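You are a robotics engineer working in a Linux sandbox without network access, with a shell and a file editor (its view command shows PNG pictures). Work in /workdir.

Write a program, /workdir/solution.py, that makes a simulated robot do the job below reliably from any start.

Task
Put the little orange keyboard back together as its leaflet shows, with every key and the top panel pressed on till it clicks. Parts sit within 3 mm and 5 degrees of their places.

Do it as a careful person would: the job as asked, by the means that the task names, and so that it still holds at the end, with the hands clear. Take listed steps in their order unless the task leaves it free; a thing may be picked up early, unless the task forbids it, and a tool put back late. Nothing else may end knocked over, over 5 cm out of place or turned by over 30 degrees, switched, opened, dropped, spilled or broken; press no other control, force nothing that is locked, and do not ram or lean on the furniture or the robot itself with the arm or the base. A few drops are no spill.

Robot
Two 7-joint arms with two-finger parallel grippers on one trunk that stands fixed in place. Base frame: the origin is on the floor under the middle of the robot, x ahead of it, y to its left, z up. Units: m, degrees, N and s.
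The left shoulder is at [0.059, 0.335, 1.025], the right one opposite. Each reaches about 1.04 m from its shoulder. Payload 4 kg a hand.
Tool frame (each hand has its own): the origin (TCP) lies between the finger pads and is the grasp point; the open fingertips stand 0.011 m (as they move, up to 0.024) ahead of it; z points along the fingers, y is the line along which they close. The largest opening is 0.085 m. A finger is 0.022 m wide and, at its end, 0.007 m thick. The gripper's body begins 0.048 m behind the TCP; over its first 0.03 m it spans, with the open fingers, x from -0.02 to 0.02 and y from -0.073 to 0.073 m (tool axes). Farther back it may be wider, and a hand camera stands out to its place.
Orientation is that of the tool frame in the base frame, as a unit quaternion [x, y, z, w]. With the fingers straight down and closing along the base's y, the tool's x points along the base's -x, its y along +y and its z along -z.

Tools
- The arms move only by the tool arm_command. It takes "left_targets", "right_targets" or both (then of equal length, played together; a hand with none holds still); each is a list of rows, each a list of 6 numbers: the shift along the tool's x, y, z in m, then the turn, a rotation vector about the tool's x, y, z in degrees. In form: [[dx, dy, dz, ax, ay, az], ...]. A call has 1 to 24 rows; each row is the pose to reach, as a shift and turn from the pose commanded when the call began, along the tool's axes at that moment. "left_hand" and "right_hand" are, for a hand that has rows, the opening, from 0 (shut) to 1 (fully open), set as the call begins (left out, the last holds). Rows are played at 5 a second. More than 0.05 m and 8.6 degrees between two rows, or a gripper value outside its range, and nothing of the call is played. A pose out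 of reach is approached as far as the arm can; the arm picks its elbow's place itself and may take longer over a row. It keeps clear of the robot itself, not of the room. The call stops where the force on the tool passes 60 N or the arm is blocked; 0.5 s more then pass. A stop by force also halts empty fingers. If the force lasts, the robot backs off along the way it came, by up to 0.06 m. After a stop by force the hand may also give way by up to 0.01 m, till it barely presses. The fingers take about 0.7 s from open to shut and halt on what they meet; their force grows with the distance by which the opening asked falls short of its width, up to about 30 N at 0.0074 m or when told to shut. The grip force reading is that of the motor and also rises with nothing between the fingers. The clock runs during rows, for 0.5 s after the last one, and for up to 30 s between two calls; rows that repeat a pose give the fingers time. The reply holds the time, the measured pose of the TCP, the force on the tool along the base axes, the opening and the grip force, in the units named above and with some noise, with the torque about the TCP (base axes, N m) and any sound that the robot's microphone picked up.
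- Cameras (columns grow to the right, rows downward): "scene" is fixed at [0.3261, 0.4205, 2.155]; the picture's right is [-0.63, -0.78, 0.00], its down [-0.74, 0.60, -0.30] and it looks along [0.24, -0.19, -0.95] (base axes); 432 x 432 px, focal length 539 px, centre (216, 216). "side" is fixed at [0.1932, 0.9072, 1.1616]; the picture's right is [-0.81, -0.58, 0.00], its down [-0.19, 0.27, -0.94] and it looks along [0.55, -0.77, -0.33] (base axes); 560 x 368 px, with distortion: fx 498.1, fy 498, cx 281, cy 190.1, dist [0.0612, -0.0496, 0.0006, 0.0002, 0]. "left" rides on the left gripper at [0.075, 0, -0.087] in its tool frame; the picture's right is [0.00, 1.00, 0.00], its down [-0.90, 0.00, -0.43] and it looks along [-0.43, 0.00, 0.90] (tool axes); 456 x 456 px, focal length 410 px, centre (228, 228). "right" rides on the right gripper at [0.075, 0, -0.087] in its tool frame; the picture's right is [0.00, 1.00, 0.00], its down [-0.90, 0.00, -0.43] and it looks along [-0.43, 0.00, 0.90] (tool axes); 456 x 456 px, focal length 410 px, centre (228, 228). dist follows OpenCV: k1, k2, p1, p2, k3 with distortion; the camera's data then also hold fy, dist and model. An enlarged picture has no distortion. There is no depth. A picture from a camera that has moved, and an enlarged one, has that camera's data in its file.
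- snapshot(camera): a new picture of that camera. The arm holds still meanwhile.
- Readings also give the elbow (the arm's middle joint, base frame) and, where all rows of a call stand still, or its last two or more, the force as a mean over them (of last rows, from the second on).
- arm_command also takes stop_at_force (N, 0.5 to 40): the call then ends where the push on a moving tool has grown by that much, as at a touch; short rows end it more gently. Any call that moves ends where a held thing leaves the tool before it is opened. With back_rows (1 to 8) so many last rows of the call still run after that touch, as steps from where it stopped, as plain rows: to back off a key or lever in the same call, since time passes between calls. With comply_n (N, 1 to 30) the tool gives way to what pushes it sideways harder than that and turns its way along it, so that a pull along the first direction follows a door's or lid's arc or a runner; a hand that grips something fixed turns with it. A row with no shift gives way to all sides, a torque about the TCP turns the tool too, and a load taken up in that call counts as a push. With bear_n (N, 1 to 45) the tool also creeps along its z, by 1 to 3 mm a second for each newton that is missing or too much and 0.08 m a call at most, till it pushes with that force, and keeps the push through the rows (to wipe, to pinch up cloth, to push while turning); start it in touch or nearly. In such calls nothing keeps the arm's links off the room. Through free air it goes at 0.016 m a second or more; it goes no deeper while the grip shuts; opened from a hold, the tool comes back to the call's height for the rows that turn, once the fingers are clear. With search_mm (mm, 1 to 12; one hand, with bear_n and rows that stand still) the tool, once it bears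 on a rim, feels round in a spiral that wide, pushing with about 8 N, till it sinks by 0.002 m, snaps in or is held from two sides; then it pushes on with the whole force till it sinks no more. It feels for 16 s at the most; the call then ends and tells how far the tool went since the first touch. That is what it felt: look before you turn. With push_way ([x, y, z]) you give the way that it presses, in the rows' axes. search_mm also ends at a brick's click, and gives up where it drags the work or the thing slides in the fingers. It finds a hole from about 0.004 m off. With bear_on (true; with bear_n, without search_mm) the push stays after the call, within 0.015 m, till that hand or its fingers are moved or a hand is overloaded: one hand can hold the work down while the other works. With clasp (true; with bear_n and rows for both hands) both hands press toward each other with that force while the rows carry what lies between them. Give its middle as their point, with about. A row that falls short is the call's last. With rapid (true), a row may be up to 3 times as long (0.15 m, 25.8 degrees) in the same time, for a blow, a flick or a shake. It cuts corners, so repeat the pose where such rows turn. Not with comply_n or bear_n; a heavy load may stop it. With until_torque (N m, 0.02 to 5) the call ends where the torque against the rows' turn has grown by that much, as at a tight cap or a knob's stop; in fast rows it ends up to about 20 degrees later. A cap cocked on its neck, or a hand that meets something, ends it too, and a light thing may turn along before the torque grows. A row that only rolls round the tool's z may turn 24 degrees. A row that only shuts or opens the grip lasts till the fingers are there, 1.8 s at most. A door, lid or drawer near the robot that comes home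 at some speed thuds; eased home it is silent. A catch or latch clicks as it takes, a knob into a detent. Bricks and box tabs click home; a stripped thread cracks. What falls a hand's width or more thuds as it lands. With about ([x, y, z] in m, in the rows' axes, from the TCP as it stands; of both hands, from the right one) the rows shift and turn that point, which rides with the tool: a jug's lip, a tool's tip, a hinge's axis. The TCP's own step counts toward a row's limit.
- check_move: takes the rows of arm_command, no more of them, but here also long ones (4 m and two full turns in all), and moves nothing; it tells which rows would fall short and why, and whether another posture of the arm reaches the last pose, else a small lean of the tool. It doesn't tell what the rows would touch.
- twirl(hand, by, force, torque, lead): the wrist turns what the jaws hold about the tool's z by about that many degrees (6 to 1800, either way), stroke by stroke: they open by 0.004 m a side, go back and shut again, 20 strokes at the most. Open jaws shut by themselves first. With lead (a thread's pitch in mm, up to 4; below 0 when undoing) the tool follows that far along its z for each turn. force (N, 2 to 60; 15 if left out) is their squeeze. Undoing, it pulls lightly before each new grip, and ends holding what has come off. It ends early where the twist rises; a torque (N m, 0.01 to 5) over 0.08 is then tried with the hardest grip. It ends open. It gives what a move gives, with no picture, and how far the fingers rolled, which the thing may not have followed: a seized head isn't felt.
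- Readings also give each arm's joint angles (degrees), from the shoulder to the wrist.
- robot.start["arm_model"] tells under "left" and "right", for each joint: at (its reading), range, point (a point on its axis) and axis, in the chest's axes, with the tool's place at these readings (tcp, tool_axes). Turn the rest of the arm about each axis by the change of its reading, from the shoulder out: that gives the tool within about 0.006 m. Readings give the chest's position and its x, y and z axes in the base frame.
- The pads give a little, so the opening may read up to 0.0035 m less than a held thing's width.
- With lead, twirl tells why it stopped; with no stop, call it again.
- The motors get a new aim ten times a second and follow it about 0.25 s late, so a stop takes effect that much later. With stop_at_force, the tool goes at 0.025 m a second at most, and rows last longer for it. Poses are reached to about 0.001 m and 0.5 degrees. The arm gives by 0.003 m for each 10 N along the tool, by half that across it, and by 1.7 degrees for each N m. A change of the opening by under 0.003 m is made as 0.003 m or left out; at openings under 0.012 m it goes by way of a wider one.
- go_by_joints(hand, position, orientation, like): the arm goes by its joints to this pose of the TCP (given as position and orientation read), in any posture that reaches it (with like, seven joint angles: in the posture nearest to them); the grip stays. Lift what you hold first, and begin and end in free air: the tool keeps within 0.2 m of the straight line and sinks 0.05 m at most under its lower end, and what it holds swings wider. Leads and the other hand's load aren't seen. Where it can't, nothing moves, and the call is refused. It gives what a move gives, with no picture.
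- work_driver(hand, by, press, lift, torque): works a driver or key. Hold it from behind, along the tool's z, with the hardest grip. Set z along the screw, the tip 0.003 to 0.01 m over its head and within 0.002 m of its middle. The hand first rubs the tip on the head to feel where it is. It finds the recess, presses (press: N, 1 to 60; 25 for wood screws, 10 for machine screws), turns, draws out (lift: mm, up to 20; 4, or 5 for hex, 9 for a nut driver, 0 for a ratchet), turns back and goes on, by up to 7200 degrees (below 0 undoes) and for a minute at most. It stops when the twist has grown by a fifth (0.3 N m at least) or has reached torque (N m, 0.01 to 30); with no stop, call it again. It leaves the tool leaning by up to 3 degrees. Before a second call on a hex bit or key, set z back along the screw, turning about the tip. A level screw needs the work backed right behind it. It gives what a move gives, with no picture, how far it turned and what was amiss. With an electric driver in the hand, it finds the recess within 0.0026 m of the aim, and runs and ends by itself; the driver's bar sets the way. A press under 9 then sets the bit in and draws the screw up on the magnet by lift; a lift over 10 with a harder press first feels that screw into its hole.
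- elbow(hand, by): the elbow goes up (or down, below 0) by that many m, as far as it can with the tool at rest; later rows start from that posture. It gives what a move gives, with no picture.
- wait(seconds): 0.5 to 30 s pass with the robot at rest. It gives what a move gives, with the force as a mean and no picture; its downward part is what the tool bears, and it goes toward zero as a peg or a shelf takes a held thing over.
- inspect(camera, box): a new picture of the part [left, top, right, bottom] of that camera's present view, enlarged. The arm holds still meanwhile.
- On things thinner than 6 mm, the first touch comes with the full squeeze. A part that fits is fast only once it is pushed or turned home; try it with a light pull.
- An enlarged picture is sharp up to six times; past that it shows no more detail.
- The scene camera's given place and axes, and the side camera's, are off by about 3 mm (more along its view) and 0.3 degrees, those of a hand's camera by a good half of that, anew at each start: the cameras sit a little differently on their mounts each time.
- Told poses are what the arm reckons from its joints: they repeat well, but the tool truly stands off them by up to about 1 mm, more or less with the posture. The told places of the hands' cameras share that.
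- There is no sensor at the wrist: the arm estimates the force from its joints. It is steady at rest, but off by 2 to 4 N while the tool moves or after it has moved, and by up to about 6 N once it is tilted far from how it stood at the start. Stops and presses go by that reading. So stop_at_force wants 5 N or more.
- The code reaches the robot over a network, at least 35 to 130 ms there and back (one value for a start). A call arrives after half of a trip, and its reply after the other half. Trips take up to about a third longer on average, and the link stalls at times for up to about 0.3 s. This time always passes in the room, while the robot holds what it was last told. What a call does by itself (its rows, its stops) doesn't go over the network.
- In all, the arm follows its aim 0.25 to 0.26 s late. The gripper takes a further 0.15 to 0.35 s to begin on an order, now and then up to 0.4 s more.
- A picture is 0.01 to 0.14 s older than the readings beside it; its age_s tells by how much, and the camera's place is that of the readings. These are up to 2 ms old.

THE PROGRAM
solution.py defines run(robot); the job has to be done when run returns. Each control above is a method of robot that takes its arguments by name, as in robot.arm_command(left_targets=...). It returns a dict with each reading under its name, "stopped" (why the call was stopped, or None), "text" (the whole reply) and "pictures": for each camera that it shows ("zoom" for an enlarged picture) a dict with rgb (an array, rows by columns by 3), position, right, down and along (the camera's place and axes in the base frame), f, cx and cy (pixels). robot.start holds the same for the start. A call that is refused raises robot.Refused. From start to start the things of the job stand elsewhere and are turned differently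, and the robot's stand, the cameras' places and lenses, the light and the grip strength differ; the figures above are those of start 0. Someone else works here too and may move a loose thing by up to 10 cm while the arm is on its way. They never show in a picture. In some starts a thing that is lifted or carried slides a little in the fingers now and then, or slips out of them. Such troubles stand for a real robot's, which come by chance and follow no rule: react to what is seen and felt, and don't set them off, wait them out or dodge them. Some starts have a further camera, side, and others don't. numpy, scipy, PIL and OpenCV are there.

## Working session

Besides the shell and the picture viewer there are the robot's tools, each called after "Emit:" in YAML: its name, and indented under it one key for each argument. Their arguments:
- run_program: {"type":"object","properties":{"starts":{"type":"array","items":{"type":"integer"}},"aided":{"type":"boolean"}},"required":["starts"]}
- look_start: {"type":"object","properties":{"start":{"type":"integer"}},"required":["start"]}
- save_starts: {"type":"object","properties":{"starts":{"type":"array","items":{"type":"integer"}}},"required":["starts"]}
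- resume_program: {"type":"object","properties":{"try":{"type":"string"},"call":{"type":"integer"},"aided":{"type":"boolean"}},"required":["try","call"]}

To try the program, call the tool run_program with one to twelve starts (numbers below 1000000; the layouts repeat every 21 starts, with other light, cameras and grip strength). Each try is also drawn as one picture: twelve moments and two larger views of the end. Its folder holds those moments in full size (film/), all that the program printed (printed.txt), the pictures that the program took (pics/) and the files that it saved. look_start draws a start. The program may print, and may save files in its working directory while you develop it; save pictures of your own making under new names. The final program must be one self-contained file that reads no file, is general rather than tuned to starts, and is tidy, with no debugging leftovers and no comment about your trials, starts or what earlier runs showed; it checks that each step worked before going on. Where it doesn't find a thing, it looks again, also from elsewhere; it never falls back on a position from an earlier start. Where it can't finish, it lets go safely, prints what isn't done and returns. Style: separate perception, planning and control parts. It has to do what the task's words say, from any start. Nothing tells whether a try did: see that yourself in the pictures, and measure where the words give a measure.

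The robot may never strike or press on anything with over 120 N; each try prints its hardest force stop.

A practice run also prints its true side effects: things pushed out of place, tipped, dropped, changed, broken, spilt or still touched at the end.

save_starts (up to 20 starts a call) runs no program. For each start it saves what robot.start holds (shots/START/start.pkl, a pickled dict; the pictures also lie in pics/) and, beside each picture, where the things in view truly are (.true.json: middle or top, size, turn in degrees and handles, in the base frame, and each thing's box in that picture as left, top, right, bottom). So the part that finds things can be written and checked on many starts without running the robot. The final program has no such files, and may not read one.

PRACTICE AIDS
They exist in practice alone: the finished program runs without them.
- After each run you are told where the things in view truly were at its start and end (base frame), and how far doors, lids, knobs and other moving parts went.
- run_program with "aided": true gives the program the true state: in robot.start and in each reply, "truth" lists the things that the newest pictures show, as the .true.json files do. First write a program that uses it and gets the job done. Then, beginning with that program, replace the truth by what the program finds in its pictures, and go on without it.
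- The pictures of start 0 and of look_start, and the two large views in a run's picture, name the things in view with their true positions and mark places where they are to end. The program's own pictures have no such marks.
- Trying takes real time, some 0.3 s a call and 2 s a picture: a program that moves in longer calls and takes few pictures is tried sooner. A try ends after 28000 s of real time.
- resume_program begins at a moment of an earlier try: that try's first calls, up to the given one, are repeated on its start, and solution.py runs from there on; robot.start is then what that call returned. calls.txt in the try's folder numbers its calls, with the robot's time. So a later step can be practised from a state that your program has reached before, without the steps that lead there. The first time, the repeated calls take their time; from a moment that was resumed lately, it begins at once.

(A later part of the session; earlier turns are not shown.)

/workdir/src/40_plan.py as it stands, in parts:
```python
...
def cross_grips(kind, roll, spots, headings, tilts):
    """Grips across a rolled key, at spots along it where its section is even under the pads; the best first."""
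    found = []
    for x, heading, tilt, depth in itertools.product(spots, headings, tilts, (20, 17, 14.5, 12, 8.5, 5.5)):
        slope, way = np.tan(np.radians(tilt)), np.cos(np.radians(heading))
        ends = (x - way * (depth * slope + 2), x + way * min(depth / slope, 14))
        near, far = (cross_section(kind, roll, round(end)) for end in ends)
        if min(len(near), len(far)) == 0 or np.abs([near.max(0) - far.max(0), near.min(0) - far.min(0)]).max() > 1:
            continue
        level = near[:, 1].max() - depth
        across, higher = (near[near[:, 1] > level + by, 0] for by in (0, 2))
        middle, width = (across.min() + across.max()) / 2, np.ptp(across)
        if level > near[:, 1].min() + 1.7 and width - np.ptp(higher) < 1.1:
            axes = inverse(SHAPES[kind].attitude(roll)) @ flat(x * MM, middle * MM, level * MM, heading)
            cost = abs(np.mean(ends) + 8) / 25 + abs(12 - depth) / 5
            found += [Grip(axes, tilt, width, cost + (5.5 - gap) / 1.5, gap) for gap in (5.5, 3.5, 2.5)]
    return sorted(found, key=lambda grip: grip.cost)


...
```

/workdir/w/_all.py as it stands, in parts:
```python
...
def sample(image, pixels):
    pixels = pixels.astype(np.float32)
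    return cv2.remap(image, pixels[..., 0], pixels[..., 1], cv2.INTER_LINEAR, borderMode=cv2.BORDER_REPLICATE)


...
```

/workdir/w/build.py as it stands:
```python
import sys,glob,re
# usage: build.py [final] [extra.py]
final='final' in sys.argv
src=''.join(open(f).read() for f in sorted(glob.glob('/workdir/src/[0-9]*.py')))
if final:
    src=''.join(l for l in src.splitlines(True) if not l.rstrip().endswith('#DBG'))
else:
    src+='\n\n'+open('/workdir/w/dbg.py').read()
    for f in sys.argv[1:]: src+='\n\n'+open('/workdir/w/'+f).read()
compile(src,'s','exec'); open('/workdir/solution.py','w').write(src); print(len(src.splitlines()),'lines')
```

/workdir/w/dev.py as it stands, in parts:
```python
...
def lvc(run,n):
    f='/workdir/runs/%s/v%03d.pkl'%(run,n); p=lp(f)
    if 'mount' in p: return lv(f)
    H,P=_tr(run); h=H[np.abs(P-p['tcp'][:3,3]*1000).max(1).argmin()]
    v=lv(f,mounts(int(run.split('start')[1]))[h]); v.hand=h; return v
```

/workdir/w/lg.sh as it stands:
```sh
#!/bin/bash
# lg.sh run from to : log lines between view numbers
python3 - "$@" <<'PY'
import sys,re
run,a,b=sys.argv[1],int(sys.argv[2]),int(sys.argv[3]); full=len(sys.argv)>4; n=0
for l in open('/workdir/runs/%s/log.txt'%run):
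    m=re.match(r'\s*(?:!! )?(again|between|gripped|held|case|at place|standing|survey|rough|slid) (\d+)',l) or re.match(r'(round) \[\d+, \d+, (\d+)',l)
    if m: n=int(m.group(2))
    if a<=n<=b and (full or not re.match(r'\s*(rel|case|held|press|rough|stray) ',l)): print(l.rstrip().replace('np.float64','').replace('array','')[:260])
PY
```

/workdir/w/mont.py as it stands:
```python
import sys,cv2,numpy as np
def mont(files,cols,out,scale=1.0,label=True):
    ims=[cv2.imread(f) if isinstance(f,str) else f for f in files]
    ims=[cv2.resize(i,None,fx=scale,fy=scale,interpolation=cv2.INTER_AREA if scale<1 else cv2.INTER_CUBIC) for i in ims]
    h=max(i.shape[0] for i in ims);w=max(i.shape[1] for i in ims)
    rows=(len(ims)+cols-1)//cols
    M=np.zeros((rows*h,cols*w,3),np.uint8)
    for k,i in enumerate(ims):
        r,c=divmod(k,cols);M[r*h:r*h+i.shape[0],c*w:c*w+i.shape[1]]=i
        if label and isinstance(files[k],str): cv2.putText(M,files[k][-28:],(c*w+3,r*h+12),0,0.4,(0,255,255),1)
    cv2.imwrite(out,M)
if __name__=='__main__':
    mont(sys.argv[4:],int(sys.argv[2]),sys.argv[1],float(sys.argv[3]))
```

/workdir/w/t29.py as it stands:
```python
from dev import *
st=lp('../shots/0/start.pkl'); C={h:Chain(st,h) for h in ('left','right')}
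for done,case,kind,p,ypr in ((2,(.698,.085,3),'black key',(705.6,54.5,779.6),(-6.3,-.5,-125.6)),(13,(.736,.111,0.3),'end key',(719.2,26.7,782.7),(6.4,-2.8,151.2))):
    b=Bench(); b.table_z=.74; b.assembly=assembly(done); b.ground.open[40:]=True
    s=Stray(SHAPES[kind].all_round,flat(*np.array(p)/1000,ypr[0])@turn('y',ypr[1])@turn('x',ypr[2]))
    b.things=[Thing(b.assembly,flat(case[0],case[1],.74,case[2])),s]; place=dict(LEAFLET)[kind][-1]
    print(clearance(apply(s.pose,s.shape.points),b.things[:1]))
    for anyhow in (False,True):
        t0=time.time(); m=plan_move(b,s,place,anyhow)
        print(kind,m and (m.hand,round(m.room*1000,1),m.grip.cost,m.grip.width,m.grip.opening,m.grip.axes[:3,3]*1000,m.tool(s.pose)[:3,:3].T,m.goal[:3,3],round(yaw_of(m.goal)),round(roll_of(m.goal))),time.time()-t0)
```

```bash
cd /workdir && sed -i 's/width - np.ptp(higher) < 1.1:/width - np.ptp(higher) < 0.8:/' src/40_plan.py && cd w && OMP_NUM_THREADS=1 python3 t29.py; cd ..; sed -i 's/share = _state\[.rnd.\].uniform(0.15, 1.0)/share = _state["rnd"].uniform(LOW, 1.0)/' w/e7.py; echo "LOW = 0.15" >> w/e7.py; cat > w/e9.py <<'E'
LOW = 0.72
SEED = 1
PICKS = lambda rnd: rnd.sample(range(1, 6), 4) + rnd.sample(range(6, 14), 5)
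E
python3 w/build.py e7.py; grep -n "033_start8" -r runs/033_start8/calls.txt | head -1; grep -n "" runs/033_start8/calls.txt | sed -n '668,676p'; grep -n "" runs/033_start2/calls.txt | sed -n '195,203p'; cat w/res.py w/n.py
```

```text
-0.0002887227281976011
black key None 4.426476955413818
black key ('left', np.float64(4.8), np.float64(1.0577307690321924), np.float64(0.02625), np.float64(0.03725), array([-10.75,   5.6 ,  16.25]), array([[ 0.97, -0.09,  0.22],
       [-0.11, -0.99,  0.1 ],
       [ 0.2 , -0.12, -0.97]]), array([ 0.68, -0.09,  0.76]), 0, -120) 2.784590244293213
-0.00011958054759114711
end key None 4.065889120101929
end key ('left', np.float64(1.1), np.float64(2.9039913992167805), np.float64(0.0265), np.float64(0.0375), array([-56.69,  -2.65,  10.65]), array([[ 0.85, -0.04,  0.52],
       [ 0.12, -0.95, -0.28],
       [ 0.51,  0.3 , -0.81]]), array([ 0.72, -0.05,  0.76]), 0, 135) 15.46447491645813
2253 lines
668:668 915.5 s arm_command
669:669 915.6 s snapshot
670:670 917.0 s arm_command
671:671 917.1 s snapshot
672:672 918.8 s arm_command
673:673 918.9 s snapshot
674:674 924.9 s arm_command
675:675 924.9 s snapshot
676:676 926.3 s arm_command
195:195 400.4 s arm_command
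196:196 400.5 s snapshot
197:197 431.1 s arm_command
198:198 431.2 s snapshot
199:199 432.7 s arm_command
200:200 432.8 s snapshot
201:201 434.6 s arm_command
202:202 434.8 s snapshot
203:203 440.1 s arm_command
_init = Job.__init__
def _resumed(self, robot):
    _init(self, robot)
    for kind, place in self.to_do[:DONE]:
        self.bench.assembly = self.bench.assembly.joined(SHAPES[kind].moved(place))
    self.fastened = self.to_do[1:DONE]
    for arm in self.arms.values(): arm.snaps = arm.pops = 0
    self.to_do = self.to_do[DONE:]
Job.__init__ = _resumed
DONE=1
```

```bash
cd /workdir && echo "DONE=13" > w/n.py && python3 w/build.py n.py res.py
```

```text
2233 lines
```

Emit:
resume_program:
  try: "033_start8"
  call: 676

```text
start 8: the program ran to its end; ended at 1436 s after 314 calls; force stops 0; side effects: none; picture: runs/034_start8/film.png
truly, at the start (base frame, m): keyboard case middle [0.735, 0.109, 0.764], turned -89.0 degrees; contact board middle [0.891, 0.381, 0.745], turned -77.0 degrees; black key middle [0.786, 0.347, 0.753], turned -100.0 degrees; black key middle [0.777, 0.476, 0.753], turned -107.0 degrees; black key middle [0.775, -0.242, 0.753], turned -107.0 degrees; black key middle [0.642, -0.296, 0.753], turned -78.0 degrees; black key middle [0.774, -0.304, 0.753], turned -92.0 degrees; white key middle [0.74, -0.124, 0.748], turned -95.0 degrees; white key middle [0.731, 0.253, 0.748], turned -91.0 degrees; white key middle [0.635, 0.358, 0.748], turned -79.0 degrees; white key middle [0.711, 0.413, 0.748], turned -89.0 degrees; white key middle [0.619, -0.059, 0.748], turned -83.0 degrees; white key middle [0.627, -0.231, 0.748], turned -80.0 degrees; white key middle [0.693, -0.18, 0.748], turned -90.0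 degrees; white key middle [0.743, 0.298, 0.748], turned -87.0 degrees; top panel middle [0.876, -0.22, 0.749], turned -93.0 degrees
truly, at the end (base frame, m): keyboard case middle [0.691, 0.099, 0.764], turned -89.0 degrees; contact board middle [0.697, 0.099, 0.753], turned -89.0 degrees; black key middle [0.697, 0.17, 0.773], turned -89.0 degrees; black key middle [0.698, 0.146, 0.773], turned -89.0 degrees; black key middle [0.699, 0.099, 0.773], turned -89.0 degrees; black key middle [0.699, 0.076, 0.773], turned -89.0 degrees; black key middle [0.7, 0.052, 0.773], turned -88.0 degrees; white key middle [0.675, 0.11, 0.768], turned -89.0 degrees; white key middle [0.676, 0.063, 0.768], turned -88.0 degrees; white key middle [0.675, 0.134, 0.768], turned -88.0 degrees; white key middle [0.673, 0.181, 0.768], turned -89.0 degrees; white key middle [0.674, 0.157, 0.768], turned -89.0 degrees; white key middle [0.676, 0.087, 0.768], turned -89.0 degrees; white key middle [0.677, 0.04, 0.768], turned -89.0 degrees; white key middle [0.677, 0.016, 0.768], turned -89.0 degrees; top panel middle [0.755, 0.1, 0.787], turned -89.0 degrees
35    !! moving end key [720.   -54.34 758.99] 0.000 135.000
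40 TROUBLE the grip on the end key failed
40    !! righting end key [585.66 -14.34 809.82] [720.   -60.   739.82] 0.000 0.000
60       !! 1324.200 stopped in row 3 (left hand): the held thing left the tool; the commanded pose is now the measured one
```

```bash
cd /workdir && echo "DONE=2" > w/n.py && python3 w/build.py n.py res.py
```

```text
2233 lines
```

Emit:
resume_program:
  try: "033_start2"
  call: 203

```text
start 2: the program ran to its end; ended at 756 s after 111 calls; force stops 0; side effects: none; picture: runs/035_start2/film.png
truly, at the start (base frame, m): keyboard case middle [0.698, 0.085, 0.764], turned -87.0 degrees; contact board middle [0.857, 0.366, 0.745], turned -98.0 degrees; black key middle [0.728, 0.476, 0.753], turned -84.0 degrees; black key middle [0.701, 0.555, 0.753], turned -102.0 degrees; black key middle [0.721, -0.28, 0.753], turned -98.0 degrees; black key middle [0.737, -0.315, 0.753], turned -92.0 degrees; black key middle [0.769, -0.387, 0.753], turned -111.0 degrees; white key middle [0.7, -0.122, 0.748], turned -98.0 degrees; white key middle [0.723, 0.244, 0.748], turned -76.0 degrees; white key middle [0.703, 0.366, 0.748], turned -86.0 degrees; white key middle [0.651, 0.418, 0.748], turned -88.0 degrees; white key middle [0.731, -0.071, 0.748], turned -90.0 degrees; white key middle [0.681, -0.231, 0.748], turned -84.0 degrees; white key middle [0.698, -0.179, 0.748], turned -85.0 degrees; white key middle [0.732, 0.315, 0.748], turned -85.0 degrees; top panel middle [0.849, -0.211, 0.749], turned -89.0 degrees
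truly, at the end (base frame, m): keyboard case middle [0.698, 0.085, 0.764], turned -87.0 degrees; contact board middle [0.726, 0.124, 0.781], turned 128.0 degrees; black key middle [0.624, 0.186, 0.771], turned 3.0 degrees; black key middle [0.701, 0.555, 0.753], turned -102.0 degrees; black key middle [0.701, 0.02, 0.766], turned 13.0 degrees; black key middle [0.737, -0.315, 0.753], turned -92.0 degrees; black key middle [0.769, -0.387, 0.753], turned -111.0 degrees; white key middle [0.7, -0.122, 0.748], turned -98.0 degrees; white key middle [0.723, 0.244, 0.748], turned -76.0 degrees; white key middle [0.703, 0.366, 0.748], turned -86.0 degrees; white key middle [0.651, 0.418, 0.748], turned -88.0 degrees; white key middle [0.731, -0.071, 0.748], turned -90.0 degrees; white key middle [0.681, -0.231, 0.748], turned -84.0 degrees; white key middle [0.698, -0.179, 0.748], turned -85.0 degrees; white key middle [0.732, 0.315, 0.748], turned -85.0 degrees; top panel middle [0.849, -0.211, 0.749], turned -89.0 degrees
Not finished: no case is to be seen. Still to be put on: black key, black key, black key, black key, C key, C key, D key, D key, D key, E key, E key, end key, panel.
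```

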